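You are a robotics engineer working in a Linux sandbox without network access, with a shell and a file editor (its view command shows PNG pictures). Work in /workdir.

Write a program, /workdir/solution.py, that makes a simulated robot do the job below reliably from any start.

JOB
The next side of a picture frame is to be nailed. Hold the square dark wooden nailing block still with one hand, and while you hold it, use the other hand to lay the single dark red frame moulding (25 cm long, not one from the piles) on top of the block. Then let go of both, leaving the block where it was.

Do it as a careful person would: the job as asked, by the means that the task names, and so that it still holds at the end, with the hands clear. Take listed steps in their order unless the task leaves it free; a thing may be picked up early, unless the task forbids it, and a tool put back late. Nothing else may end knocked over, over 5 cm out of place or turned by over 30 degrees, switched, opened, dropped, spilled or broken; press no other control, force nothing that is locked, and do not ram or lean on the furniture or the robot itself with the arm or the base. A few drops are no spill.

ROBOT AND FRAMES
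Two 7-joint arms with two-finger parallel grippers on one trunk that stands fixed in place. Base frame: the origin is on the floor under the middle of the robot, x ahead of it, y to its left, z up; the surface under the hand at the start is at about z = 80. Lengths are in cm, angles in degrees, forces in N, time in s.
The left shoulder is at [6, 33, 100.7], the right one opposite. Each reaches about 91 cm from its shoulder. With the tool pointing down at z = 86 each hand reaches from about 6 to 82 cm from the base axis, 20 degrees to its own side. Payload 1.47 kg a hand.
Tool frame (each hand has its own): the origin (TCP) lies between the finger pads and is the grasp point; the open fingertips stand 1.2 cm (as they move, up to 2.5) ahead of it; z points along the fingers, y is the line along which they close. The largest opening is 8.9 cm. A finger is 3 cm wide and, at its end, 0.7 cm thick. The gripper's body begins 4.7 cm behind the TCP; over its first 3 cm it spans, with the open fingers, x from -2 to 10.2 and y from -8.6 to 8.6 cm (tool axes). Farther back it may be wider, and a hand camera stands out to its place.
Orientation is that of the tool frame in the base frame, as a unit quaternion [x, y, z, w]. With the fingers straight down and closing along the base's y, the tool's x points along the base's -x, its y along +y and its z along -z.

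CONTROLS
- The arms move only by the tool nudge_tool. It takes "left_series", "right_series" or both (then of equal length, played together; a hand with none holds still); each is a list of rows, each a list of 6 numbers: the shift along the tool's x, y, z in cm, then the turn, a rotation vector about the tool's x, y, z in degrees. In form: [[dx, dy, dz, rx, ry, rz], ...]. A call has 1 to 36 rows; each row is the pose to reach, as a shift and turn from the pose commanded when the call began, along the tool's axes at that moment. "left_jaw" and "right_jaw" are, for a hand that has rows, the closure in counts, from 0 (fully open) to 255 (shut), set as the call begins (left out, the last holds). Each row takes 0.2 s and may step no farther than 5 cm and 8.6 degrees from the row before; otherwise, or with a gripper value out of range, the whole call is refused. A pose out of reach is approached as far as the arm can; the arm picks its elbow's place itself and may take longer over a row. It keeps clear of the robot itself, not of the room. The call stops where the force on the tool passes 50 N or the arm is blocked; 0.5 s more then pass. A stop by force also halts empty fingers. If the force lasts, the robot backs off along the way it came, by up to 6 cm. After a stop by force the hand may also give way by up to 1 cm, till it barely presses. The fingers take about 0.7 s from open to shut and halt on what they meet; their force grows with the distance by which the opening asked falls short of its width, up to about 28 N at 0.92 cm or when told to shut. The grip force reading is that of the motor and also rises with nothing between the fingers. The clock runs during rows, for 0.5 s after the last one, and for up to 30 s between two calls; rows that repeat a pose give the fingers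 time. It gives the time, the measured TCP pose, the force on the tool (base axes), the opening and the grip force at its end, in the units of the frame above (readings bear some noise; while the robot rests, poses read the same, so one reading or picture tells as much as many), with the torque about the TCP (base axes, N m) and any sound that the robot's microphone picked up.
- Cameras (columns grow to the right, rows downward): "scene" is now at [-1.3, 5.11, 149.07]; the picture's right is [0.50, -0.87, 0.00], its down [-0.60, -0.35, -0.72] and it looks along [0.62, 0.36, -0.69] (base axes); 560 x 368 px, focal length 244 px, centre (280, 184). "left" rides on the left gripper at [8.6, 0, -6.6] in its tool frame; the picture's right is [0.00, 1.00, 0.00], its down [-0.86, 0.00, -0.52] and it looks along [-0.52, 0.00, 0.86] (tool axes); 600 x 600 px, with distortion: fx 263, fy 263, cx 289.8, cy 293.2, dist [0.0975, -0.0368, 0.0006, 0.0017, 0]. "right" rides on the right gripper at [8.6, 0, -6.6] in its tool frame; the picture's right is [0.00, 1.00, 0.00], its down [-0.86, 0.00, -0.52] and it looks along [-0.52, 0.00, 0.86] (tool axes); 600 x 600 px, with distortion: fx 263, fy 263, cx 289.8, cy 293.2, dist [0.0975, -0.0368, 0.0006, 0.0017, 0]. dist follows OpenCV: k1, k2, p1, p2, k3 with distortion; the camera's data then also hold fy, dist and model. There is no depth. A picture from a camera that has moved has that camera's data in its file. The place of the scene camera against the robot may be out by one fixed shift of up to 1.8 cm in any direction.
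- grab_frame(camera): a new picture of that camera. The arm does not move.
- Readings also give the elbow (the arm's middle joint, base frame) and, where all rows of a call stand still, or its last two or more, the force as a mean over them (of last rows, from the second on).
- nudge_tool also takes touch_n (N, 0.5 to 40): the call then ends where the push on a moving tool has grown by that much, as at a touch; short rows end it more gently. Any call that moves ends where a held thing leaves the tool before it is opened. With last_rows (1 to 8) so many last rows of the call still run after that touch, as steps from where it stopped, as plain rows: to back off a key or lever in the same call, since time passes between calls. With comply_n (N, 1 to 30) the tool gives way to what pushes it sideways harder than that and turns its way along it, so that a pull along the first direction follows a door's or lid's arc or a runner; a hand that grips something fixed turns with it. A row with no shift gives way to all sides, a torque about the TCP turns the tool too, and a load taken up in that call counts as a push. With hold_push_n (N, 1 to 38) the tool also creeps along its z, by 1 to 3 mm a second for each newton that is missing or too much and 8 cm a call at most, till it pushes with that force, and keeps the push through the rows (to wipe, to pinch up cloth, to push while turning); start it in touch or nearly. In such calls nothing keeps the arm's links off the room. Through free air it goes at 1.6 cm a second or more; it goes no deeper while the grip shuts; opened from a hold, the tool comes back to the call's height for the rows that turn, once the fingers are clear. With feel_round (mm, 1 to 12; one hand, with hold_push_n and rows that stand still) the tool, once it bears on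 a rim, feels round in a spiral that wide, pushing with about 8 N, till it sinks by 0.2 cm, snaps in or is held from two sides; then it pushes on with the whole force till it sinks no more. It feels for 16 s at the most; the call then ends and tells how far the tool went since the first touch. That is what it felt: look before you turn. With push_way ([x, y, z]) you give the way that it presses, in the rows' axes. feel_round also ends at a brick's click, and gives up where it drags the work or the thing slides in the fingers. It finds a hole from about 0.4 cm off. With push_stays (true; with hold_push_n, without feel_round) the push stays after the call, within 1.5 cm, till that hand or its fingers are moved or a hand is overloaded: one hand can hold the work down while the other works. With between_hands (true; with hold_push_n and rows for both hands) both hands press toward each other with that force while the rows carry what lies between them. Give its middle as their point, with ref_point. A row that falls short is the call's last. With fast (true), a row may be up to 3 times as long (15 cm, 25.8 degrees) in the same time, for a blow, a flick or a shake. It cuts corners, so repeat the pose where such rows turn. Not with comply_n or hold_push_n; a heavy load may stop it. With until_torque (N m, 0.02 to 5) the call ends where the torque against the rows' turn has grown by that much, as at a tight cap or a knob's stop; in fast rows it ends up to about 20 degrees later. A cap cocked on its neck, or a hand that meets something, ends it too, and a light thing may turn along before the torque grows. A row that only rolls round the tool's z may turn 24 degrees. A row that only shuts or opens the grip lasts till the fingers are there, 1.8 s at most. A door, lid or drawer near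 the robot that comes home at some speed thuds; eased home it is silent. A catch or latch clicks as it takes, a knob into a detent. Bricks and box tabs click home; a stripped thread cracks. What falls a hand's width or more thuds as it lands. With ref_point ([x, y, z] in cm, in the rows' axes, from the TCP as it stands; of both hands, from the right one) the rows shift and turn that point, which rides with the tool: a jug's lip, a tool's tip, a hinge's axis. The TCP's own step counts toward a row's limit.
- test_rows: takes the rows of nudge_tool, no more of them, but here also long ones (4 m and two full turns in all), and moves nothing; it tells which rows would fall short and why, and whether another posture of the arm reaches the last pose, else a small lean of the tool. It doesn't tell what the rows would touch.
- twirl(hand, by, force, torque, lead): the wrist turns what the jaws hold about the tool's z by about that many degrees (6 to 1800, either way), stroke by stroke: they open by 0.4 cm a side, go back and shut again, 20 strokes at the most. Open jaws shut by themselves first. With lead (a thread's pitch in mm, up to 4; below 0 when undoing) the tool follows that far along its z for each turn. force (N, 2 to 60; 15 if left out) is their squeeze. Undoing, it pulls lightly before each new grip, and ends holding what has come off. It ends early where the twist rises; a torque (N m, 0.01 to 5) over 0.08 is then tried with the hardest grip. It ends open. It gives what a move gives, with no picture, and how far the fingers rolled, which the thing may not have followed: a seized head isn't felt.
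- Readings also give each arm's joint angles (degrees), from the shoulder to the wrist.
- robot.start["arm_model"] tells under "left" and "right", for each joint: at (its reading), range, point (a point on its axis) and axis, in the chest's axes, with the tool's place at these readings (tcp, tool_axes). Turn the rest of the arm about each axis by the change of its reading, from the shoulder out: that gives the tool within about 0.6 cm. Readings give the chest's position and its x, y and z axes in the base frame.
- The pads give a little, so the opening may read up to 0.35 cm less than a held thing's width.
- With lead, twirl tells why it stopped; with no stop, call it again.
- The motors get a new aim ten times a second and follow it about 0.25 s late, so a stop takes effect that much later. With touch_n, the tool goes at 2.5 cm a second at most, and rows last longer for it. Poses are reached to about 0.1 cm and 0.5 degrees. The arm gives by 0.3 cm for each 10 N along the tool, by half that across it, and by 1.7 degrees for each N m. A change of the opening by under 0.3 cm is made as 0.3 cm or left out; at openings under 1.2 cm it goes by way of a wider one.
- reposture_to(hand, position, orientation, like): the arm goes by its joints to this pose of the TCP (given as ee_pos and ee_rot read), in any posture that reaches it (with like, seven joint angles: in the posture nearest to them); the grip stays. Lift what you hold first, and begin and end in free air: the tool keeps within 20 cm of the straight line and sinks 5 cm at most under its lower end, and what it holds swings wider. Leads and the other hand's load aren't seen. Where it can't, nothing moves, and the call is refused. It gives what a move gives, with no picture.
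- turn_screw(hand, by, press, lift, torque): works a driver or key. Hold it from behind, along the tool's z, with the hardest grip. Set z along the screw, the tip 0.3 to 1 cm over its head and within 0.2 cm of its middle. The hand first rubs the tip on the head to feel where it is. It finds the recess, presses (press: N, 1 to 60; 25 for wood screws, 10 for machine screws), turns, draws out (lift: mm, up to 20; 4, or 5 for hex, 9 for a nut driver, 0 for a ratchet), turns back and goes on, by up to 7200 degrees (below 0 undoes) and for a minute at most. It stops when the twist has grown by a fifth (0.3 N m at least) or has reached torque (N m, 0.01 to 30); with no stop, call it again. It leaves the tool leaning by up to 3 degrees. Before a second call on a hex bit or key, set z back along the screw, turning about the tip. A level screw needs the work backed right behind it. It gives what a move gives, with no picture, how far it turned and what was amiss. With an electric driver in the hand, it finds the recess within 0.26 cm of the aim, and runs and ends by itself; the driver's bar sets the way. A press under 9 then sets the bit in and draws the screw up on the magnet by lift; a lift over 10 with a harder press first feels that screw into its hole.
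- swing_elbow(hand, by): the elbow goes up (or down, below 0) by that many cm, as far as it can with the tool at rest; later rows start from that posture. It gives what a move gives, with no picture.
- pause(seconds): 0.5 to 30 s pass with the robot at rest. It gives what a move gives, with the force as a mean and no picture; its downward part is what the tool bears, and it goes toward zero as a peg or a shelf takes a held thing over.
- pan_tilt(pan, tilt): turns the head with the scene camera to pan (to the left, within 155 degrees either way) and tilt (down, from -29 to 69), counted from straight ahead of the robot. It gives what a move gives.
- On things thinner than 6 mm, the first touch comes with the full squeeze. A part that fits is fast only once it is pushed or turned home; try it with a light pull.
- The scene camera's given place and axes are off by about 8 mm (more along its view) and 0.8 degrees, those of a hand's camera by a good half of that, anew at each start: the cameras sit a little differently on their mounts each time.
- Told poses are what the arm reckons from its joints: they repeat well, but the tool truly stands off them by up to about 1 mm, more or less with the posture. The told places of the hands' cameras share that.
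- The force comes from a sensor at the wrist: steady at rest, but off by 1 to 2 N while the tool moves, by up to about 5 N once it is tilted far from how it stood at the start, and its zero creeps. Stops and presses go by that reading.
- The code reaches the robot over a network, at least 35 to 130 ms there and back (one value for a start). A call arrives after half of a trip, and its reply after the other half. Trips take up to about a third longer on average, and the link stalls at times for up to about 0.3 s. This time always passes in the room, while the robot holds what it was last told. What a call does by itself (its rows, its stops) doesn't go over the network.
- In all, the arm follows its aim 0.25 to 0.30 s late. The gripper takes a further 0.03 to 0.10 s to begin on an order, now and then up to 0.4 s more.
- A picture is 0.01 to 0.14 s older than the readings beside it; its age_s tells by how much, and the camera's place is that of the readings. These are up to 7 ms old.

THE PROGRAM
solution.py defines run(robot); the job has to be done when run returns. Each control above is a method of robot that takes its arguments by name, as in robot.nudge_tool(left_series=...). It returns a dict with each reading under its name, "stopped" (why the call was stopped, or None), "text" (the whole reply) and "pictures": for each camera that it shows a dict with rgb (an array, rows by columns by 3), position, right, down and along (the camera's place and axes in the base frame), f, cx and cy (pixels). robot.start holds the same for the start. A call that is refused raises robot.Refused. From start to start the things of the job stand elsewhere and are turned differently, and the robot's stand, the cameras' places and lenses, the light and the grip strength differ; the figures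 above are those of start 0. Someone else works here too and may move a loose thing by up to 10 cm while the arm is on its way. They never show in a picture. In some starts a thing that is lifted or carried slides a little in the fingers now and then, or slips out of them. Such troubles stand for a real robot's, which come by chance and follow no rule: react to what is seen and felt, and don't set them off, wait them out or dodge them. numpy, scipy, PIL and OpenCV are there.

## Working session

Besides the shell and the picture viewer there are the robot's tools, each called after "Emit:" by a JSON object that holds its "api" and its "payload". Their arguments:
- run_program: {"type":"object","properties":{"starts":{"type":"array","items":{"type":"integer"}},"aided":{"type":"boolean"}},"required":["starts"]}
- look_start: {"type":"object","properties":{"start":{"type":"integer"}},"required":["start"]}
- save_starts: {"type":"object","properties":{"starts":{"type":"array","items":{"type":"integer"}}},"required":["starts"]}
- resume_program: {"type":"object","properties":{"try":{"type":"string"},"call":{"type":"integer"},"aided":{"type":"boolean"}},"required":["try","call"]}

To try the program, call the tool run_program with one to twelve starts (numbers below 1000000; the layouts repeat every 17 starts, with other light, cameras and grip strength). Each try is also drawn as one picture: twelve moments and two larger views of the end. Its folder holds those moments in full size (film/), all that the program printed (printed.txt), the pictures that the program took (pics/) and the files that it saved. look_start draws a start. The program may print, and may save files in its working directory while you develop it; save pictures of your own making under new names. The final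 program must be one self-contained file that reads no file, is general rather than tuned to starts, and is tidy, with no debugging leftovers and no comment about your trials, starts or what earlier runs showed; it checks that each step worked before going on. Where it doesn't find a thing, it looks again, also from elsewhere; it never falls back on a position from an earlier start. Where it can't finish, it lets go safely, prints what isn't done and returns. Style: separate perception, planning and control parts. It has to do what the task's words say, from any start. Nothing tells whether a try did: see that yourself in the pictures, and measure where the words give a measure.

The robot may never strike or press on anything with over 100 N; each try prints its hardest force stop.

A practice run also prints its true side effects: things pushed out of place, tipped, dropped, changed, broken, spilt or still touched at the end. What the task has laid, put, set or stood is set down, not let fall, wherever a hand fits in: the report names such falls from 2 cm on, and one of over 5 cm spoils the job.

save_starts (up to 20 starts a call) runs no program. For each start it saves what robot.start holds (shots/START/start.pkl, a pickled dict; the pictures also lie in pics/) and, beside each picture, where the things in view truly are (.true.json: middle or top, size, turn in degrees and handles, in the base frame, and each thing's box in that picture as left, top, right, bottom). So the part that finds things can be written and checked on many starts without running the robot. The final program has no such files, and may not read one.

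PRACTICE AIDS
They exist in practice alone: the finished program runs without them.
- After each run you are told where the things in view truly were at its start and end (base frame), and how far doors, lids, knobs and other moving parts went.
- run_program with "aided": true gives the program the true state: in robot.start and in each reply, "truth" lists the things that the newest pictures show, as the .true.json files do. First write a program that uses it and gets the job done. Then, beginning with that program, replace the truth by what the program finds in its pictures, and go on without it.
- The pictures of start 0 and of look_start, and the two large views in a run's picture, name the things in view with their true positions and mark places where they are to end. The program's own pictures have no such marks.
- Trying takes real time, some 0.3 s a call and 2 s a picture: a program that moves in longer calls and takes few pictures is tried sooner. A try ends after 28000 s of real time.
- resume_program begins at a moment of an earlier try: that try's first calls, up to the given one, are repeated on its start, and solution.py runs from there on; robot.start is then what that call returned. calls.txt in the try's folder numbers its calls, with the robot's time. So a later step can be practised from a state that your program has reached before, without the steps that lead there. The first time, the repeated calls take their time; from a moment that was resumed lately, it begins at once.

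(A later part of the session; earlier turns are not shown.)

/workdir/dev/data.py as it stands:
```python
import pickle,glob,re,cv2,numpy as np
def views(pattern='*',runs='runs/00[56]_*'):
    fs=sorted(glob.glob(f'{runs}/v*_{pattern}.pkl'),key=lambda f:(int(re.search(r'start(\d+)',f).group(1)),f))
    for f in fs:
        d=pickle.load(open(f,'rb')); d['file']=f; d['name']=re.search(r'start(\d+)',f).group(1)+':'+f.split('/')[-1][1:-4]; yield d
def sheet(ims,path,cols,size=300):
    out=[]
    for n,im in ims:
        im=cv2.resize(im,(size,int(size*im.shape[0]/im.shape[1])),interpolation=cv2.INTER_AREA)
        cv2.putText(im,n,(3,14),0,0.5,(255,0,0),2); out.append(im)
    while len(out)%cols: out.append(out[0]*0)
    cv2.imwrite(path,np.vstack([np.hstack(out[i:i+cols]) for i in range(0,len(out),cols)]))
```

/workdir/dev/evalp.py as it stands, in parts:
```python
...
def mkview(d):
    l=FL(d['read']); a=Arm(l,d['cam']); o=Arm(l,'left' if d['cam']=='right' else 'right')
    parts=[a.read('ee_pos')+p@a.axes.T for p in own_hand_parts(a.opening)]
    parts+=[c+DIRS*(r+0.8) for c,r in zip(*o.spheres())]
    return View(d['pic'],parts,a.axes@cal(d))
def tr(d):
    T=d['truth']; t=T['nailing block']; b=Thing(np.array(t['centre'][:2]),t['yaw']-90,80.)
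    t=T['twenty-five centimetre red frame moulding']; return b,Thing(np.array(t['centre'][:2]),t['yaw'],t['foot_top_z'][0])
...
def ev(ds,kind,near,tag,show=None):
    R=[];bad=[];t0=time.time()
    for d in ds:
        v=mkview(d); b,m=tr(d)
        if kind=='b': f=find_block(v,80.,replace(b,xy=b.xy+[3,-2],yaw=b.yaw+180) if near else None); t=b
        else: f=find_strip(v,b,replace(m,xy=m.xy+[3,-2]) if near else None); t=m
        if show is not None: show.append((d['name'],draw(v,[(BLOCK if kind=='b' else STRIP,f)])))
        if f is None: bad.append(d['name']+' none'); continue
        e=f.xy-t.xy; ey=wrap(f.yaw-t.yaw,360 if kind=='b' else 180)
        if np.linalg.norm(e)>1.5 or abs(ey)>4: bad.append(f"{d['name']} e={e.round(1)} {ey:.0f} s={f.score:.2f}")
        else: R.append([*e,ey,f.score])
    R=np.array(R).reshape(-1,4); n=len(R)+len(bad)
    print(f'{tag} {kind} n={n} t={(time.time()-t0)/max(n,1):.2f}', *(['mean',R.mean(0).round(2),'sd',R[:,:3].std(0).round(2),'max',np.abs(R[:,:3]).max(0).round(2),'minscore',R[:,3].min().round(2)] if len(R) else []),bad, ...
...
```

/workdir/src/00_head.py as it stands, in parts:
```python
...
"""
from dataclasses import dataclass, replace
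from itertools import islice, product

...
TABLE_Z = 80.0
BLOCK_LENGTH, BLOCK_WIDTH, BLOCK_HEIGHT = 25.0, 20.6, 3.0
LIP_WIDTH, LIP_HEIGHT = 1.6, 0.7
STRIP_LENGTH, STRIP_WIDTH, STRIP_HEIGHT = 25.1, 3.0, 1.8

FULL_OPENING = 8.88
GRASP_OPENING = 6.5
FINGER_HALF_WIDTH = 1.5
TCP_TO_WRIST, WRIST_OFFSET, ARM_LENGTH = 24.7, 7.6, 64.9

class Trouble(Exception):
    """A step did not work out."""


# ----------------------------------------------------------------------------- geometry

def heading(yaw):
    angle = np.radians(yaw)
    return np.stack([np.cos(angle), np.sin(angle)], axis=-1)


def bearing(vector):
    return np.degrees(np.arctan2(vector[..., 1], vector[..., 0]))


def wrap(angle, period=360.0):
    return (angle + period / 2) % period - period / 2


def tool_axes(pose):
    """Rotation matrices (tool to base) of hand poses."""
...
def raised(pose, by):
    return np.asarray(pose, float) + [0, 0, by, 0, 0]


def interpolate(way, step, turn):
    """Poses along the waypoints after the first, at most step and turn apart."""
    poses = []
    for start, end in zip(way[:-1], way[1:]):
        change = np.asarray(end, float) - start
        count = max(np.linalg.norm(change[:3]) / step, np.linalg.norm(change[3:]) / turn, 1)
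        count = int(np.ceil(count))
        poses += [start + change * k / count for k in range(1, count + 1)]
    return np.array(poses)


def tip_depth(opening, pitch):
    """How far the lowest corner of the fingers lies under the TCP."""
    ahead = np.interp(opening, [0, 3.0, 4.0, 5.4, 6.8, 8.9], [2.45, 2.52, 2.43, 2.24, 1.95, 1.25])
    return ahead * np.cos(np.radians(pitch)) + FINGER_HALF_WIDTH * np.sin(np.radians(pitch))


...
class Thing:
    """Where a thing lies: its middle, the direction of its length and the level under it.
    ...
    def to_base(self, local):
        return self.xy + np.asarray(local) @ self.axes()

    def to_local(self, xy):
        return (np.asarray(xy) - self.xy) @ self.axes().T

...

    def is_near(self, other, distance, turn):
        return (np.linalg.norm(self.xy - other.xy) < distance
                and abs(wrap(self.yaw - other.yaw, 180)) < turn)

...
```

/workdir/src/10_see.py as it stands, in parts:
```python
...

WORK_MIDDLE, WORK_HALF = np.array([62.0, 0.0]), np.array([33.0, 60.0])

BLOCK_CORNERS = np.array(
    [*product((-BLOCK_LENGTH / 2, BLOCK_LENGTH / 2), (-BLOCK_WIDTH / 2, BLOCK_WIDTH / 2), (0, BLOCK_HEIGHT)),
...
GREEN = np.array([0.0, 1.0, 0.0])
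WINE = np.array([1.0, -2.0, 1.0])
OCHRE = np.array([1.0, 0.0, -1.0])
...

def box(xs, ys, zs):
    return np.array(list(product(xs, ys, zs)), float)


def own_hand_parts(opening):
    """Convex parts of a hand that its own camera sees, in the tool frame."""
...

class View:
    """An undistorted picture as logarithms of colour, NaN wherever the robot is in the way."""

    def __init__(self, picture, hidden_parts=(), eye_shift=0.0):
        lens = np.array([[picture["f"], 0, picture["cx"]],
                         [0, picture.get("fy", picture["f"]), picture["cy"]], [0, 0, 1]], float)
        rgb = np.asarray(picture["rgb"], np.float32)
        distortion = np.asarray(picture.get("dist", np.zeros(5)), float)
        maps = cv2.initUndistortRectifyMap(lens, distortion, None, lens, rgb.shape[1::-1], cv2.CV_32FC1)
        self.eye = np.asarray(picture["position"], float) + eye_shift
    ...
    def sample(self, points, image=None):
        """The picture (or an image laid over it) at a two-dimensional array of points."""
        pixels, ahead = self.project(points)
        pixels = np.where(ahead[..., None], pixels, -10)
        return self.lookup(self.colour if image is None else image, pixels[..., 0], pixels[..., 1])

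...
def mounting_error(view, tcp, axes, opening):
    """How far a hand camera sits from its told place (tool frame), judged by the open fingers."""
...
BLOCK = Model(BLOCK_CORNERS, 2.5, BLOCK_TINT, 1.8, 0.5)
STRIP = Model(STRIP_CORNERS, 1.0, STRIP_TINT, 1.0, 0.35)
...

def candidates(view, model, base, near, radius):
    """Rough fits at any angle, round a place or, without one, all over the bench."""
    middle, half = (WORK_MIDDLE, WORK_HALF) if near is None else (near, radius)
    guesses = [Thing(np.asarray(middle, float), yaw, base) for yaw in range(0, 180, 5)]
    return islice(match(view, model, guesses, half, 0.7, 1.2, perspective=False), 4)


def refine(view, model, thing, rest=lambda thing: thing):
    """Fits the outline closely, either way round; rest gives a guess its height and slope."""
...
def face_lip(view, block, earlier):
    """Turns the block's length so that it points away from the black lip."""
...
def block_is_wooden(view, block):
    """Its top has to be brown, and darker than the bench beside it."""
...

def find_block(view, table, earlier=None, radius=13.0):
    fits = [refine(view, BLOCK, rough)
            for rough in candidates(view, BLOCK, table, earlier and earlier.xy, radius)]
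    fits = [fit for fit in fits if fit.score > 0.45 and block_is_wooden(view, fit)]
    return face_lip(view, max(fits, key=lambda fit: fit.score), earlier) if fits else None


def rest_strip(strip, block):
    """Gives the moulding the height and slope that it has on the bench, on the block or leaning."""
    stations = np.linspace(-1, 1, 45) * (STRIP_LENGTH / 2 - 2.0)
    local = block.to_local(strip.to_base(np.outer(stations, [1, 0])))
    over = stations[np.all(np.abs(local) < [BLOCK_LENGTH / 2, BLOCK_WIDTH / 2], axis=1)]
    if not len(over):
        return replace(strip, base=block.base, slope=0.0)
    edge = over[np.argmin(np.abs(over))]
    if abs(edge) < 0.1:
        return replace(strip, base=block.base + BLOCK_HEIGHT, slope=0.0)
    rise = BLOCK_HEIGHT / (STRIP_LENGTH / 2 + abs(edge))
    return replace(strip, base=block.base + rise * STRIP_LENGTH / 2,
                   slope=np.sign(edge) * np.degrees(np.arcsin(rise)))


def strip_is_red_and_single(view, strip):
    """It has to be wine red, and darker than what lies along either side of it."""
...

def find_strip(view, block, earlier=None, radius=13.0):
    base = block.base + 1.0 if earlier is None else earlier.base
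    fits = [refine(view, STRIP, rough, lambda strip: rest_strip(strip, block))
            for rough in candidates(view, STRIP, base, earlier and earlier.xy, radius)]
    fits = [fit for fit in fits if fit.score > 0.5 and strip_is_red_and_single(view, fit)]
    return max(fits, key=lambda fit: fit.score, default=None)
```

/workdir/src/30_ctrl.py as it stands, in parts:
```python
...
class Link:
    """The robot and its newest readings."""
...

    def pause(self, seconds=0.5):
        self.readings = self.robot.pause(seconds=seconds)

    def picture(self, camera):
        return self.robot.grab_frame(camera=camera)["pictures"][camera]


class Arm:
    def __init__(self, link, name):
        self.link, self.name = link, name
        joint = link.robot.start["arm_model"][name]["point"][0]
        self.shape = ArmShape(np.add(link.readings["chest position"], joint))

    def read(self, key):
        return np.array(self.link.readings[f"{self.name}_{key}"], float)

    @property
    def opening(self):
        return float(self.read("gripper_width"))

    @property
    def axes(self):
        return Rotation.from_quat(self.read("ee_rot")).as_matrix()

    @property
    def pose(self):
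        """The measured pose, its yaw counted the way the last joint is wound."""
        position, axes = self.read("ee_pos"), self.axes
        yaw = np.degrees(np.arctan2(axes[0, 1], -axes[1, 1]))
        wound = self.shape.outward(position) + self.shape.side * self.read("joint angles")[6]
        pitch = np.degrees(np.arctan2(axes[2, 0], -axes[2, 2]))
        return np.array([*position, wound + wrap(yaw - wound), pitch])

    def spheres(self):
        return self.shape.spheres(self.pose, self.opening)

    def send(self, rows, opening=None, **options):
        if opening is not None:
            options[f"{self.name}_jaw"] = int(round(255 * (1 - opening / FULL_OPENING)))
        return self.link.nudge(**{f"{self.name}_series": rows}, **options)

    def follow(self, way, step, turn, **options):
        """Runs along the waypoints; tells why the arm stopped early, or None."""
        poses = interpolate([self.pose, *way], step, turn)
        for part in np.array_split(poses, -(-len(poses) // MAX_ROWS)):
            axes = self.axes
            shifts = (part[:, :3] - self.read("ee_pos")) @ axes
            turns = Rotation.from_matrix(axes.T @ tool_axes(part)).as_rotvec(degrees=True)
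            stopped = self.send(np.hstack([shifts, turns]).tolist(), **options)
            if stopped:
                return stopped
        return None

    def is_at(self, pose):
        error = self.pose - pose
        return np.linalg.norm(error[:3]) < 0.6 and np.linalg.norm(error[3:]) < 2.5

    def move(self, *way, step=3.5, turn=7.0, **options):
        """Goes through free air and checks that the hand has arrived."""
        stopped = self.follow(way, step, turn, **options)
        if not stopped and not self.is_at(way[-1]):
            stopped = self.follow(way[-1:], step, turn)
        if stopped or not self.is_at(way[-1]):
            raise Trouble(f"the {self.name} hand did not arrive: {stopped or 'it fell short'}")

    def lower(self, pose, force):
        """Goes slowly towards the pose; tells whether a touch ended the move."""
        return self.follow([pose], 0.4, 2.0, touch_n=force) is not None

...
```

View /workdir/dev/v.png

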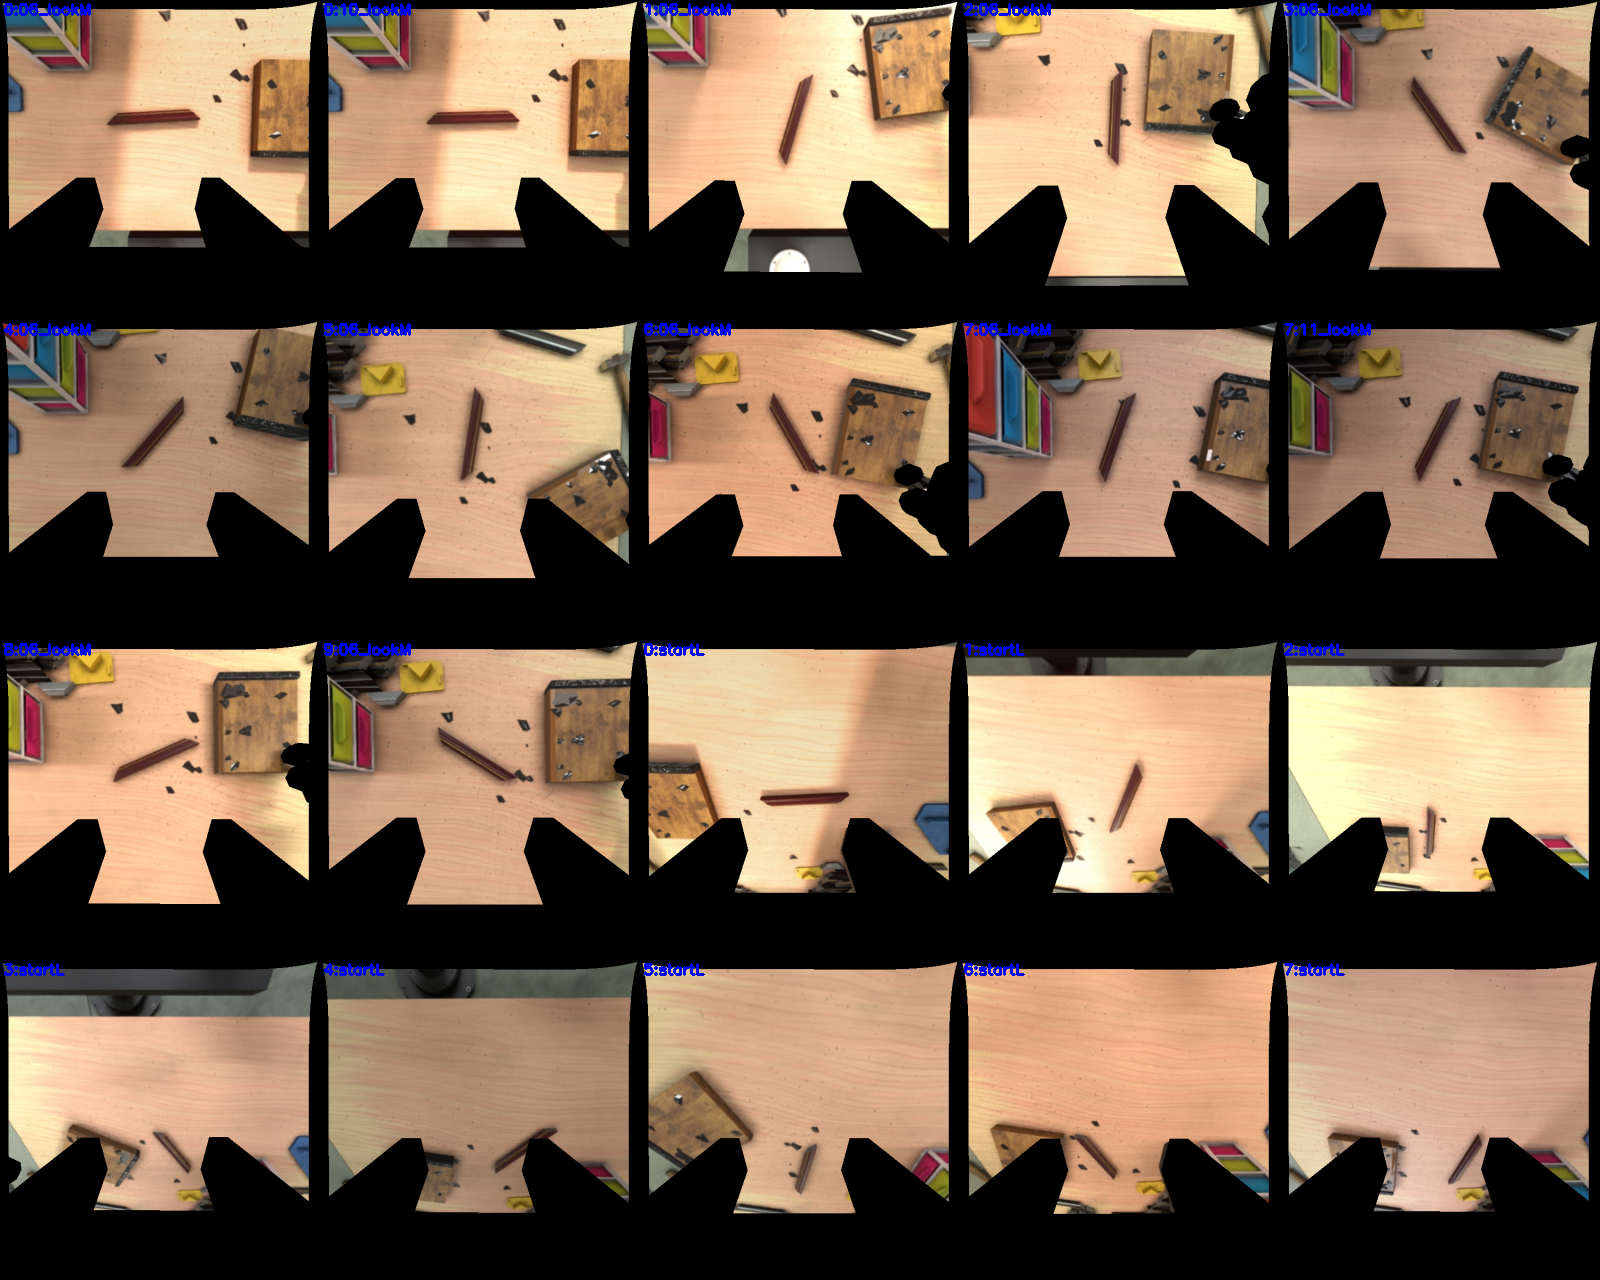

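```bash
cd /workdir && cp -r src src_bak1 && python3 - <<'E'
s=open('src/00_head.py').read()
s=s.replace("from dataclasses import dataclass, replace\n","from contextlib import suppress\nfrom dataclasses import dataclass, replace\n")
s=s.replace("""GRASP_OPENING = 6.5
FINGER_HALF_WIDTH = 1.5
""","""WIDE_OPENING, NARROW_OPENING = 6.5, 5.0
FINGER_HALF_WIDTH, FINGER_THICKNESS = 1.5, 1.6
""")
s=s.replace('''    """A step did not work out."""
''','''    """A step did not work out."""


class Miss(Trouble):
    """The moulding was missed or lost; it can be tried again with the block still held."""
''')
s=s.replace("FINGER_HALF_WIDTH * np.sin(np.radians(pitch))","FINGER_HALF_WIDTH * np.abs(np.sin(np.radians(pitch)))")
s=s.replace('''def interpolate(way''','''def grid_of(*axes):
    """All combinations of the values, one to a row."""
    return np.array(list(product(*axes)), float)


def interpolate(way''')
s=s.replace('''    def is_near(self, other''','''    def distance_from(self, half_size, xy):
        """How far places lie outside a rectangle round the thing's middle."""
        return np.linalg.norm(np.maximum(np.abs(self.to_local(xy)) - half_size, 0), axis=-1)

    def is_near(self, other''')
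s=s.replace("STRIP_LENGTH, STRIP_WIDTH, STRIP_HEIGHT = 25.1, 3.0, 1.8\n","""STRIP_LENGTH, STRIP_WIDTH, STRIP_HEIGHT = 25.1, 3.0, 1.8
BLOCK_HALF = np.array([BLOCK_LENGTH, BLOCK_WIDTH]) / 2
STRIP_HALF = np.array([STRIP_LENGTH, STRIP_WIDTH]) / 2
""")
open('src/00_head.py','w').write(s)

s=open('src/10_see.py').read()
s=s.replace('''def box(xs, ys, zs):
    return np.array(list(product(xs, ys, zs)), float)


''','').replace("box(","grid_of(")
s=s.replace('''class View:
''','''def ball_parts(centres, radii):
    """Convex parts that cover spheres."""
    ways = grid_of(*[(-1, 0, 1)] * 3)
    ways /= np.maximum(np.linalg.norm(ways, axis=1, keepdims=True), 1)
    return [centre + (radius + 0.8) * ways for centre, radius in zip(centres, radii)]


class View:
''')
s=s.replace('''def find_block(view, table, earlier=None, radius=13.0):
    fits = [refine(view, BLOCK, rough)
            for rough in candidates(view, BLOCK, table, earlier and earlier.xy, radius)]
    fits = [fit for fit in fits if fit.score > 0.45 and block_is_wooden(view, fit)]
    return face_lip(view, max(fits, key=lambda fit: fit.score), earlier) if fits else None
''','''def best_of(fits):
    return max(filter(None, fits), key=lambda fit: fit.score, default=None)


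def find_block(view, earlier=None):
    """The block, or None. An earlier sight of it stands unless another place fits clearly better."""
    base = earlier.base if earlier else TABLE_Z
    fits = [refine(view, BLOCK, rough) for rough in candidates(view, BLOCK, base, earlier)]
    best = best_of(fit for fit in fits if fit.score > 0.45 and block_is_wooden(view, fit))
    if best and earlier:
        again = refine(view, BLOCK, earlier)
        if again.is_near(earlier, 1.5, 5.0) and again.score > best.score - 0.1:
            return earlier
    return best and face_lip(view, best, earlier)
''')
s=s.replace('''def candidates(view, model, base, near, radius):
    """Rough fits at any angle, round a place or, without one, all over the bench."""
    middle, half = (WORK_MIDDLE, WORK_HALF) if near is None else (near, radius)
    guesses = [Thing(np.asarray(middle, float), yaw, base) for yaw in range(0, 180, 5)]
''','''def candidates(view, model, base, earlier):
    """Rough fits at any angle, round an earlier place or, without one, all over the bench."""
    middle, half = (earlier.xy, NEARBY) if earlier else (WORK_MIDDLE, WORK_HALF)
    guesses = [Thing(middle, yaw, base) for yaw in range(0, 180, 5)]
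''')
s=s.replace("np.array([33.0, 60.0])\n","np.array([33.0, 60.0])\nNEARBY = 13.0\n")
s=s.replace("np.all(np.abs(local) < [BLOCK_LENGTH / 2, BLOCK_WIDTH / 2], axis=1)]","block.distance_from(BLOCK_HALF, strip.to_base(np.outer(stations, [1, 0]))) == 0]").replace("    local = block.to_local(strip.to_base(np.outer(stations, [1, 0])))\n","")
i=s.index("def find_strip(")
s=s[:i]+'''def find_strip(view, block, earlier=None):
    """The moulding, or None; with an earlier sight of it, only near there."""
    base = earlier.base if earlier else block.base + 1.0
    fits = [refine(view, STRIP, rough, lambda strip: rest_strip(strip, block))
            for rough in candidates(view, STRIP, base, earlier)]
    return best_of(fit for fit in fits if fit.score > 0.5 and strip_is_red_and_single(view, fit))


class HeightMap:
    """Room that things on the bench may fill: what no view has shown against the bare bench."""
    CELL, CELLS = 2.0, np.array([40, 85, 22])
    CORNER = np.array([34.0, -84.0, TABLE_Z])

    def __init__(self):
        self.points = self.CORNER + self.CELL * np.moveaxis(np.indices(self.CELLS), 0, -1)
        self.clear = np.zeros(self.CELLS, bool)
        self.covered = np.zeros(self.CELLS[:2], bool)

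    def add(self, view):
        change = np.nan_to_num(view.colour - np.nanmedian(view.colour, axis=(0, 1)))
        odd = (np.abs(change @ OCHRE) > 0.75) | (np.abs(change @ WINE) > 0.6) | (change @ GREEN < -1.0)
        odd = cv2.morphologyEx(odd.astype(np.float32), cv2.MORPH_CLOSE, np.ones((17, 17)))
        odd[np.isnan(view.colour[..., 0])] = np.nan
        seen = view.sample(self.points.reshape(-1, self.CELLS[2], 3), odd).reshape(self.CELLS)
        self.clear |= seen < 0.5
        self.covered |= seen[..., 0] > 0.5

    def gaps(self, block):
        """A function that tells how far spheres stay from bulky things other than the block."""
        feet = self.covered & ~self.clear[..., 0]
        if block:
            feet &= block.distance_from(BLOCK_HALF, self.points[:, :, 0, :2]) > 3.0
        feet = ndimage.binary_opening(feet, np.ones((3, 3)))
        filled = feet[..., None] & ~np.logical_or.accumulate(self.clear, axis=2)
        room = np.full(self.CELLS, np.inf)
        if filled.any():
            room = ndimage.distance_transform_edt(~filled, sampling=self.CELL) - self.CELL / 2

        def gap(centres, radii):
            cells = np.clip(np.rint((centres - self.CORNER) / self.CELL).astype(int), 0, self.CELLS - 1)
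            return (room[tuple(np.moveaxis(cells, -1, 0))] - radii).min(axis=-1)

        return gap


class Camera:
    """A hand's camera; it learns its mounting error from its best sight of the open fingers."""

    def __init__(self, arm, other_arm):
        self.arm, self.other_arm = arm, other_arm
        self.error, self.best_score = np.zeros(3), 0.57

    def look(self):
        picture = self.arm.picture()
        tcp, axes, opening = self.arm.position, self.arm.axes, self.arm.opening
        if opening > FULL_OPENING - 0.2:
            error, score = mounting_error(View(picture), tcp, axes, opening)
            if score > self.best_score:
                self.error, self.best_score = error, score
        hidden = [tcp + part @ axes.T for part in own_hand_parts(opening)]
        return View(picture, hidden + ball_parts(*self.other_arm.spheres()), axes @ self.error)
'''
open('src/10_see.py','w').write(s)
E
cat > src/20_plan.py <<'E'

# ----------------------------------------------------------------------------- planning

PITCH_COSTS = {30: 0.0, 40: 0.5, 50: 1.5, 15: 2.0, 0: 3.0}
TIP_CLEARANCE = 0.25
HOLD_INSET = 3.0
HOVER = 10.0
CARRY_LIFT = 2.5
LOOK_HEIGHT = 29.0
DRAG_LENGTH = 5.0
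TOP_MIDDLE = np.array([LIP_WIDTH / 2, 0.0])
TOP_HALF = BLOCK_HALF - TOP_MIDDLE


def shortfall(value, wanted):
    return np.maximum(wanted - value, 0.0)


def pitch_cost(pitches):
    return np.array([PITCH_COSTS[pitch] for pitch in pitches])


@dataclass(frozen=True)
class ArmShape:
    """Reach of one arm, and spheres that cover its hand and wrist."""
    shoulder: np.ndarray

    @property
    def side(self):
        return np.sign(self.shoulder[1])

    def outward(self, xy):
        return bearing(np.asarray(xy)[..., :2] - self.shoulder[:2])

    def wrist(self, poses):
        along = tool_axes(poses)[..., 2]
        neck = poses[..., :3] - TCP_TO_WRIST * along
        across = self.shoulder - neck
        across -= along * np.sum(across * along, axis=-1, keepdims=True)
        return neck + WRIST_OFFSET * across / np.linalg.norm(across, axis=-1, keepdims=True)

    def reach_cost(self, poses):
        """Zero for poses well in reach, infinite for those out of it."""
        wrist = self.wrist(poses)
        stretch = np.linalg.norm(wrist - self.shoulder, axis=-1)
        roll = np.abs(poses[..., 3] - self.outward(wrist))
        cost = (0.4 * shortfall(ARM_LENGTH - stretch, 3.5) ** 2
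                + 0.05 * shortfall(stretch, 28.0) ** 2 + (roll / 100) ** 4)
        return np.where((stretch < ARM_LENGTH - 0.5) & (stretch > 18) & (roll < 155), cost, np.inf)

    def spheres(self, poses, opening, load=None):
        """Centres and radii. With load, they also cover a moulding whose middle is that far ahead."""
        finger, knuckle = opening / 2 + 0.3, 3.5 + 0.3 * opening
        local = np.array([
            [0, finger, 0.5, 1.8], [0, -finger, 0.5, 1.8],
            [0, knuckle, -6, 2.5], [0, -knuckle, -6, 2.5],
            [8, 0, -7, 3], [5, 0, -12, 3],
            [0, 0, -10, 5], [0, 0, -15, 5], [0, 0, -21, 5], [0, 0, -27, 5.5]])
        centres = poses[..., None, :3] + np.einsum("...ij,kj->...ki", tool_axes(poses), local[:, :3])
        wrist = self.wrist(poses)[..., None, :]
        inward = self.shoulder - wrist
        forearm = wrist + 8 * inward / np.linalg.norm(inward, axis=-1, keepdims=True)
        centres, radii = [centres, wrist, forearm], [*local[:, 3], 6.0, 5.5]
        if load is not None:
            stations = load + np.linspace(-11.5, 11.5, 9)[:, None]
            level = tool_axes(poses * [1, 1, 1, 1, 0])[..., None, :, 0]
            centres.append(poses[..., None, :3] + stations * level - [0, 0, 2])
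            radii += [1.8] * len(stations)
        return np.concatenate(centres, axis=-2), np.array(radii)

    def poses_on(self, xy, surface, yaw, pitch, opening):
        """Poses with the lowest finger corner on a surface, wound as little as their yaw allows."""
        outward = self.outward(xy)
        columns = np.broadcast_arrays(xy[..., 0], xy[..., 1], surface + tip_depth(opening, pitch),
                                      outward + wrap(yaw - outward), pitch)
        return np.stack(columns, axis=-1)


def gap_between(first, second):
    """Smallest gap between two sets of spheres, for each pose of the first."""
    apart = np.linalg.norm(first[0][..., :, None, :] - second[0], axis=-1)
    return (apart - first[1][:, None] - second[1]).min(axis=(-2, -1))


def gap_cost(gap):
    return np.where(gap > 0.5, 0.5 * shortfall(gap, 5.0) ** 2, np.inf)


@dataclass(frozen=True)
class Surroundings:
    """What a moving hand has to keep clear of: the other hand and bulky things on the bench."""
    shape: ArmShape
    other_hand: tuple
    gap_to_things: callable

    def cost(self, poses, opening, load=None):
        spheres = self.shape.spheres(poses, opening, load)
        return (self.shape.reach_cost(poses) + gap_cost(gap_between(spheres, self.other_hand))
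                + 0.5 * shortfall(self.gap_to_things(*spheres), 4.0) ** 2)

    def descent_cost(self, pose, opening):
        return self.cost(interpolate([raised(pose, HOVER + 2.5), pose], 2.5, 10.0), opening).max()

    def route(self, start, end, opening, load=None):
        """The clearest of a few ways between two poses, and its cost."""
        def blend(place, turn):
            between = start + (end - start) * [place, place, 0, turn, turn]
            return raised(between, max(end[2] - start[2], 0))

        ways = [[end], *([blend(place, turn), end] for place, turn in product((0, 1), repeat=2))]
        for place, back, aside in product((0.25, 0.5), (0, 8, 16), (0, -7, 7)):
            detour = [-back, aside, 0, 0, 0]
            ways.append([blend(place, 0) + detour, blend(place, 1) + detour, end])
        costs = []
        for way in ways:
            poses = interpolate([start, *way], 3.0, 10.0)
            cost = self.cost(poses, opening, load)
            costs.append(cost.max() + 0.01 * cost.sum() + 0.03 * len(poses))
        return ways[int(np.argmin(costs))], min(costs)


def plan_look(around, xy):
    """A pose high over the bench from which the hand's camera sees the place well."""
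    back, aside, pitch = grid_of(np.arange(10, 46, 4), np.arange(0, 31, 5), (30, 45)).T
    poses = np.column_stack(np.broadcast_arrays(
        np.maximum(xy[0] - back, 36.0), xy[1] + around.shape.side * aside, TABLE_Z + LOOK_HEIGHT, 0, pitch))
    cost = ((back - 14) / 8) ** 2 + (aside / 8) ** 2 + (pitch - 30) / 10 + around.cost(poses, FULL_OPENING + 4)
    if not np.isfinite(cost).any():
        raise Trouble("there is no pose to look from")
    return poses[np.argmin(cost)]


def lay_options(shape, block):
    """Poses that lay the moulding flat on the block's top, clear of its lip, and their costs."""
    shifts = np.arange(-4.5, 4.6, 1.5)
    grid = grid_of(shifts, shifts, np.arange(0, 360, 10), PITCH_COSTS)
    shift, turn, pitch = grid[:, :2], grid[:, 2], grid[:, 3]
    extent = np.abs(heading(turn)) * STRIP_HALF[0] + np.abs(heading(turn + 90)) * STRIP_HALF[1]
    lip_gap = TOP_HALF[0] + shift[:, 0] - extent[:, 0]
    overhang = np.maximum(np.abs(shift) + extent - TOP_HALF, 0).max(axis=1)
    poses = shape.poses_on(block.to_base(TOP_MIDDLE + shift), block.base + BLOCK_HEIGHT + TIP_CLEARANCE,
                           block.yaw + turn, pitch, STRIP_WIDTH)
    cost = (0.15 * np.sum(shift ** 2, axis=1) + 0.5 * overhang ** 2 + shortfall(lip_gap, 2.0) ** 2
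            + pitch_cost(pitch) + shape.reach_cost(raised(poses, CARRY_LIFT)))
    usable = np.isfinite(cost) & (lip_gap > 0.8)
    if not usable.any():
        raise Trouble("the block's top is out of reach")
    return poses[usable], cost[usable]


def plan_hold(holder, layer, block, strip):
    """The pose that presses on the block and leaves the other hand the most room."""
    lays, lay_cost = lay_options(layer, block)
    good = np.argsort(lay_cost)[:250]
    laying, lay_cost = layer.spheres(lays[good], WIDE_OPENING, load=0.0), lay_cost[good]
    turns, pitches = grid_of((0, 180), PITCH_COSTS).T
    grasps = layer.poses_on(strip.xy, strip.base, strip.yaw + turns, pitches, STRIP_WIDTH)
    taking, take_cost = layer.spheres(grasps, FULL_OPENING), layer.reach_cost(grasps) + pitch_cost(pitches)
    best, best_cost = None, np.inf
    for spot, turn, pitch in product(grid_of((-1, 0, 1), (-1, 0, 1)), (0, -25, 25), (30, 40, 50)):
        xy = block.to_base(TOP_MIDDLE + spot * (TOP_HALF - HOLD_INSET))
        pose = holder.poses_on(xy, block.base + BLOCK_HEIGHT, holder.outward(xy) + turn, pitch, 0)
        cost = (holder.reach_cost(np.array([pose, raised(pose, HOVER)])).max()
                + abs(turn) / 50 + (pitch - 30) / 30)
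        if cost < best_cost and strip.distance_from(STRIP_HALF, xy) > 4.0:
            holding = holder.spheres(pose, 0)
            gap = gap_between(laying, holding)
            cost += (np.min(lay_cost + gap_cost(gap) - 0.1 * np.minimum(gap, 8))
                     + np.min(take_cost + gap_cost(gap_between(taking, holding))))
            if cost < best_cost:
                best, best_cost = pose, cost
    if best is None:
        raise Trouble("there is no place to hold the block that leaves room for the other hand")
    return best


def plan_grip(strip, block):
    """How far from its middle to take the moulding and how wide to open; None if the block is in the way."""
    if strip.base > block.base + BLOCK_HEIGHT - 0.01:
        return 0.0, WIDE_OPENING
    for shift, opening in product((0, -2, 2, -4, 4, -6, 6), (WIDE_OPENING, NARROW_OPENING)):
        outside = opening / 2 + FINGER_THICKNESS
        fingers = strip.to_base(grid_of(shift + np.linspace(-2.6, 2.6, 5), (-outside, outside)))
        if block.distance_from(BLOCK_HALF, fingers).min() > 0.4:
            return shift, opening
    return None


def plan_drag(around, strip, block):
    """A pose with the shut fingers on the moulding, and the slide that draws it away from the block."""
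    away = strip.axes()[1] * -np.sign(strip.to_local(block.xy)[1])
    turns, pitches = grid_of((0, 180), PITCH_COSTS).T
    poses = around.shape.poses_on(strip.xy + 0.3 * away, strip.base + STRIP_HEIGHT, strip.yaw + turns, pitches, 0)
    costs = pitch_cost(pitches) + [around.descent_cost(pose, 0) for pose in poses]
    if not np.isfinite(costs).any():
        raise Trouble("the moulding lies too close to the block and cannot be reached")
    return poses[np.argmin(costs)], DRAG_LENGTH * away


@dataclass(frozen=True)
class Transfer:
    """How the moulding gets onto the block; load is how far ahead of the fingers its middle is."""
    grasp: np.ndarray
    opening: float
    load: float
    carry: list
    lay: np.ndarray


def plan_transfer(around, strip, block, shift, opening):
    """Grasp, way and laying pose, pitched so that the moulding comes down level."""
    centred, lay_cost = lay_options(around.shape, block)
    underside = strip.place(np.array([[shift, 0.0, 0.0]]))[0]
    tips = max(underside[2] - 0.4, block.base + TIP_CLEARANCE) if strip.slope else underside[2] + TIP_CLEARANCE
    options = []
    for pitch, (turn, sense) in product(PITCH_COSTS, ((0, 1), (180, -1))):
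        grasp = around.shape.poses_on(underside[:2], tips, strip.yaw + turn, pitch + sense * strip.slope, STRIP_WIDTH)
        load, alike = -sense * shift, centred[:, 4] == pitch
        lays = centred[alike]
        lays[:, :2] -= load * heading(lays[:, 3])
        costs = (lay_cost[alike] + around.cost(lays, WIDE_OPENING, load) + np.abs(lays[:, 3] - grasp[3]) / 120
                 + around.descent_cost(grasp, FULL_OPENING))
        if np.isfinite(costs).any():
            options.append((costs.min(), grasp, load, lays[np.argmin(costs)]))
    best, best_cost = None, np.inf
    for cost, grasp, load, lay in sorted(options, key=lambda option: option[0]):
        if cost < best_cost:
            above = raised(lay, CARRY_LIFT)
            lifted = np.array([*grasp[:2], above[2], grasp[3], lay[4]])
            way, way_cost = around.route(lifted, above, STRIP_WIDTH, load)
            if cost + way_cost < best_cost:
                best, best_cost = Transfer(grasp, opening, load, [lifted, *way], lay), cost + way_cost
    if best is None:
        raise Trouble("there is no clear way to take the moulding and lay it on the block")
    return best


def is_on_top(xy, block, margin):
    """Whether a place lies over the block's flat top, by a margin."""
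    return bool(np.all(np.abs(block.to_local(xy) - TOP_MIDDLE) < TOP_HALF - margin))
E
python3 - <<'E'
s=open('/workdir/src/30_ctrl.py').read()
s=s.replace('''
    def pause(self, seconds=0.5):
        self.readings = self.robot.pause(seconds=seconds)

    def picture(self, camera):
        return self.robot.grab_frame(camera=camera)["pictures"][camera]
''','')
s=s.replace('''    @property
    def opening(self):''','''    def picture(self):
        return self.link.robot.grab_frame(camera=self.name)["pictures"][self.name]

    @property
    def position(self):
        return self.read("ee_pos")

    @property
    def opening(self):''')
s=s.replace('position, axes = self.read("ee_pos"), self.axes','position, axes = self.position, self.axes').replace('(part[:, :3] - self.read("ee_pos"))','(part[:, :3] - self.position)')
s=s.replace('''    def spheres(self):''','''    @property
    def tip_level(self):
        return self.position[2] - tip_depth(self.opening, self.pose[4])

    @property
    def upward_force(self):
        return self.read("wrist_force")[2]

    def spheres(self):''')
i=s.index("    def lower(")
s=s[:i]+'''    def rise_to(self, level):
        """Lifts the fingertips straight up to a level, as far as the arm reaches."""
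        if self.tip_level < level - 0.2:
            self.follow([raised(self.pose, level - self.tip_level)], 1.0, 2.0)

    def lower(self, pose, force):
        """Goes slowly towards the pose; tells whether the move ended before it, as at a touch."""
        return self.follow([pose], 0.4, 2.0, touch_n=force) is not None

    def set_opening(self, opening):
        self.send([[0.0] * 6] * 4, opening=opening)

    def press(self, force, slide=(0.0, 0.0), **options):
        """Presses straight down, sliding over the surface meanwhile if told to."""
        rows = np.outer(np.linspace(0, 1, 10), [*([*slide, 0.0] @ self.axes), 0, 0, 0])
        self.send(rows.tolist(), hold_push_n=force, push_way=(-self.axes[2]).tolist(), **options)
'''
open('/workdir/src/30_ctrl.py','w').write(s)
E
cat > src/40_job.py <<'E'


# ----------------------------------------------------------------------------- the job

ROUNDS, TRIES = 3, 6
HOLD_FORCE, DRAG_FORCE = 12.0, 6.0
TRAVEL_LEVEL = BLOCK_HEIGHT + STRIP_HEIGHT + 1.2
SEARCH_PLACES = np.array([(62.0, 26.0), (82.0, 18.0), (50.0, 16.0), (64.0, 40.0)])


class Job:
    """The steps of the job; each one checks its own outcome and raises Trouble if it is bad."""

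    def __init__(self, robot):
        link = Link(robot)
        self.arms = Arm(link, "left"), Arm(link, "right")
        self.partner = dict(zip(self.arms, self.arms[::-1]))
        self.cameras = {arm: Camera(arm, self.partner[arm]) for arm in self.arms}
        self.heights = HeightMap()
        self.holder = self.layer = None
        self.block = self.strip = None
        self.idle_force = None
        self.under_way = None

    # Getting about and looking

    def around(self, arm):
        return Surroundings(arm.shape, self.partner[arm].spheres(), self.heights.gaps(self.block))

    def travel(self, arm, goal):
        """Lifts an empty hand out of the work, opens it and takes it along the clearest way."""
        arm.rise_to(TABLE_Z + TRAVEL_LEVEL)
        if not arm.is_at(goal) or arm.opening < FULL_OPENING - 0.2:
            way, _ = self.around(arm).route(arm.pose, goal, FULL_OPENING)
            arm.move(*way, opening=FULL_OPENING)

    def park(self, arm):
        self.travel(arm, plan_look(self.around(arm), SEARCH_PLACES[0] * [1, arm.shape.side]))

    def look_at(self, arm, xy):
        self.travel(arm, plan_look(self.around(arm), xy))
        view = self.cameras[arm].look()
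        self.heights.add(view)
        return view

    def search(self, arms, name, find, likely=None):
        """Looks at the likely place, then at one place after another, till the thing is found."""
        rounds = [[(arm, place * [1, arm.shape.side]) for arm in arms] for place in SEARCH_PLACES]
        if likely is not None:
            rounds.insert(0, [(arms[0], likely)])
        for looks in rounds:
            found = best_of([find(self.look_at(arm, place)) for arm, place in looks])
            if found:
                return found
        raise Trouble(f"the {name} was not found")

    def search_strip(self):
        def find(view):
            return best_of([find_strip(view, self.block, self.strip), find_strip(view, self.block)])

        self.strip = self.search([self.layer], "moulding", find, self.strip.xy)

    def survey(self):
        """Finds both things; the hand on the moulding's side is to lay it."""
        arms = sorted(self.arms, key=lambda arm: abs(arm.position[1]))
        self.block = self.search(arms, "block", find_block)
        self.strip = self.search(arms, "moulding", lambda view: find_strip(view, self.block))
        if self.layer is None:
            self.layer = max(arms, key=lambda arm: arm.shape.side * (self.strip.xy[1] - self.block.xy[1]))
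            self.holder = self.partner[self.layer]
        self.park(self.layer)
        self.block = self.search([self.holder], "block", find_block, self.block.xy)
        print(f"The block is at {self.block}, the moulding at {self.strip}.")

    # Holding the block

    def hold_block(self):
        holder = self.holder
        pose = plan_hold(holder.shape, self.layer.shape, self.block, self.strip)
        self.travel(holder, raised(pose, HOVER))
        holder.move(raised(pose, 2.5), opening=0)
        holder.set_opening(0)
        self.idle_force = holder.upward_force
        touched = holder.lower(raised(pose, -1.3), 3.0)
        excess = holder.position[2] - pose[2]
        if not touched or excess > 1.2:
            raise Trouble("the fingers did not meet the block's top")
        if abs(excess) > 0.3:
            self.block = replace(self.block, base=self.block.base + excess)
        holder.press(HOLD_FORCE, push_stays=True)
        self.check_hold()
        view = self.look_at(self.layer, (2 * self.block.xy + self.strip.xy) / 3)
        self.block = find_block(view, self.block) or self.block
        if not is_on_top(holder.position[:2], self.block, 1.0):
            raise Trouble("the block is no longer where the fingers were aimed")
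        print(f"The {holder.name} hand holds the block.")

    def check_hold(self):
        """Makes sure that the fingers bear on the block's top, pressing anew if they do not."""
        def is_pressing():
            return self.holder.upward_force - self.idle_force > HOLD_FORCE / 2

        if not is_pressing():
            self.holder.press(HOLD_FORCE, push_stays=True)
        if not is_pressing() or abs(self.holder.tip_level - self.block.base - BLOCK_HEIGHT) > 1.2:
            raise Trouble("the block is not held")

    # Laying the moulding

    def lay_moulding(self):
        for _ in range(TRIES):
            try:
                self.check_hold()
                self.search_strip()
                transfer = self.straddle()
                self.carry(transfer)
                self.set_down(transfer)
                self.search_strip()
                if is_on_top(self.strip.xy, self.block, 3.5):
                    return
                raise Miss("the moulding does not lie well on the block")
            except Miss as miss:
                print(f"Trying again: {miss}.")
        raise Trouble("the moulding could not be laid on the block")

    def look_closely(self):
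        return find_strip(self.cameras[self.layer].look(), self.block, self.strip)

    def hover(self):
        """Brings the hand over the moulding, following it if it has moved, and gives the plan."""
        for _ in range(TRIES):
            grip = plan_grip(self.strip, self.block)
            if grip is None:
                self.drag_clear()
                raise Miss("the moulding had to be drawn away from the block first")
            transfer = plan_transfer(self.around(self.layer), self.strip, self.block, *grip)
            self.travel(self.layer, raised(transfer.grasp, HOVER))
            planned, seen = self.strip, self.look_closely()
            if seen is None:
                break
            self.strip = seen
            if seen.is_near(planned, 0.6, 3.0):
                return transfer
        raise Miss("the moulding is not under the hand")

    def straddle(self):
        """Lowers the open fingers either side of the moulding and sees that it is still there."""
        layer, transfer = self.layer, self.hover()
        layer.move(raised(transfer.grasp, 3.5), opening=transfer.opening)
        layer.lower(transfer.grasp, 4.0)
        if layer.position[2] > transfer.grasp[2] + 0.4:
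            raise Miss("the fingers met something on their way down")
        seen = self.look_closely()
        if not (seen and seen.is_near(self.strip, 2.0, 10.0)):
            raise Miss("the moulding is not between the fingers")
        return transfer

    def drag_clear(self):
        """Draws the moulding away from the block with the fingertips, to make room for a grip."""
        layer = self.layer
        pose, slide = plan_drag(self.around(layer), self.strip, self.block)
        self.travel(layer, raised(pose, HOVER))
        layer.move(raised(pose, 3.0), opening=0)
        layer.set_opening(0)
        if layer.lower(raised(pose, -1.2), 3.0):
            layer.press(DRAG_FORCE, slide)

    def is_gripping(self):
        return 1.0 < self.layer.opening < STRIP_WIDTH + 1.0

    def check_grip(self, failure):
        if not self.is_gripping():
            self.under_way = None
            self.strip = replace(self.strip, xy=self.layer.position[:2])
            self.layer.set_opening(max(self.layer.opening + 1.0, NARROW_OPENING))
            raise Miss(failure)

    def carry(self, transfer):
        self.layer.set_opening(0)
        self.check_grip("the fingers did not get hold of the moulding")
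        self.under_way = transfer
        try:
            self.layer.move(transfer.carry[0], step=1.5, turn=4.0)
            self.layer.move(*transfer.carry[1:], step=2.0, turn=6.0)
        finally:
            self.check_grip("the moulding slipped out of the fingers")

    def set_down(self, transfer):
        """Lowers the moulding till the held block bears it, and only then lets go of it."""
        layer = self.layer
        self.check_hold()
        for force in (5.0, 10.0):
            touched = layer.lower(raised(transfer.lay, -0.9), force)
            self.check_grip("the moulding slipped out of the fingers")
            excess = layer.position[2] - transfer.lay[2]
            if excess < 0.8:
                break
        if not touched or excess > 1.6:
            raise Trouble("the moulding did not come down on the block's top")
        self.check_hold()
        layer.set_opening(NARROW_OPENING)
        self.under_way = None
        middle = transfer.lay[:2] + transfer.load * heading(transfer.lay[3])
        self.strip = Thing(middle, transfer.lay[3], self.block.base + BLOCK_HEIGHT)

    # Ending

    def finish(self):
        """Lets go of the block and looks at the result with both hands clear."""
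        self.park(self.holder)
        held = self.block
        self.block = self.search([self.layer], "block", lambda view: find_block(view, held), held.xy)
        self.search_strip()
        if not is_on_top(self.strip.xy, self.block, 2.5):
            raise Trouble("the moulding has not stayed on the block")
        if self.block.is_near(held, 2.5, 10.0):
            print(f"Done: the moulding lies on the block at {self.strip}.")
        else:
            print(f"The moulding lies on the block, but the block has shifted to {self.block}.")

    def let_go_safely(self):
        """Sets a carried moulding down, if possible where it came from, and lifts both hands clear."""
        layer, transfer = self.layer, self.under_way
        if transfer:
            with suppress(Trouble):
                layer.rise_to(self.block.base + BLOCK_HEIGHT + CARRY_LIFT)
                way, _ = self.around(layer).route(layer.pose, transfer.carry[0], STRIP_WIDTH, transfer.load)
                layer.move(*way, step=2.0, turn=6.0)
            with suppress(Trouble):
                layer.lower(raised(layer.pose, self.block.base - layer.tip_level), 5.0)
                layer.set_opening(NARROW_OPENING)
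            self.under_way = None
        for arm in sorted(self.arms, key=lambda arm: arm is self.holder):
            with suppress(Trouble):
                self.park(arm)


def run(robot):
    job = Job(robot)
    for _ in range(ROUNDS):
        try:
            job.survey()
            job.hold_block()
            job.lay_moulding()
            job.finish()
            return
        except Trouble as trouble:
            print(f"Trouble: {trouble}.")
            job.let_go_safely()
    print("Not done: the moulding has not been laid on the held block.")
E
cat > dev/build.sh <<'E'
#!/bin/bash
cd /workdir && cat src/00_head.py src/10_see.py src/20_plan.py src/30_ctrl.py src/40_job.py "$@" > solution.py && python3 -c "import ast;ast.parse(open('solution.py').read())" && wc -l solution.py
E
chmod +x dev/build.sh
sed -i "s/find_block(v,80.,replace(b,xy=b.xy+\[3,-2\],yaw=b.yaw+180) if near else None)/find_block(v,replace(b,xy=b.xy+[6,-4],yaw=b.yaw+180) if near==1 else b if near==2 else None)/" dev/evalp.py
cat > dev/st.py <<'E'
import sys; sys.path.insert(0,'dev')
from evalp import *
for tag,kind,near in (('lookM','b',2),('laid','b',2),('end','m',0),('end','b',0)):
    ev(views(tag),kind,near,tag)
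ims=[]
for s in list(range(13))+[15]:
    H=HeightMap(); R=f'runs/00[56]_start{s}'
    for t in ('parkL','lookB','lookM'): d=next(views(t,R)); H.add(mkview(d))
    b,m=tr(d); g=H.gaps(b)
    P=H.points; filled=g(P[...,None,:],np.zeros(1))<0
    im=cv2.resize(np.clip(filled.sum(2)*12,0,255).astype(np.uint8)[::-1,::-1],None,fx=5,fy=5,interpolation=0); im=cv2.applyColorMap(im,cv2.COLORMAP_HOT)
    px=lambda xy:np.stack([(84-xy[:,1])*2.5+2,(112-xy[:,0])*2.5+2],1).astype(np.int32)
    T=[e['truth'].get('mini drawer tower') for e in views('*',R)][-1]
    for th,half in ((b,BLOCK_HALF),(m,STRIP_HALF))+(((Thing(np.array(T['centre'][:2]),T['yaw'],80),np.array(T['size'][:2])/2),) if T else ()):
        cv2.polylines(im,[px(th.to_base(np.array([[1,1],[1,-1],[-1,-1],[-1,1]])*half))],True,(0,255,0),1)
    ims.append((str(s),im))
sheet(ims,'dev/v.png',3,425)
E
python3 dev/st.py
```

```text
lookM b n=17 t=0.43 mean [0. 0. 0. 0.] sd [0. 0. 0.] max [0. 0. 0.] minscore 0.0 ['5:06_lookM none', '15:06_lookM none']
laid b n=14 t=0.38 mean [0. 0. 0. 0.] sd [0. 0. 0.] max [0. 0. 0.] minscore 0.0 ['4:15_laid e=[2.5 2.1] -90 s=0.57']
end m n=14 t=0.48 mean [-0.01  0.16 -0.08  0.76] sd [0.27 0.18 0.58] max [0.62 0.45 1.  ] minscore 0.66 ['11:15_end none']
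end b n=14 t=0.42 mean [-0.17  0.12  0.04  0.67] sd [0.19 0.22 0.44] max [0.44 0.5  0.5 ] minscore 0.57 []
```

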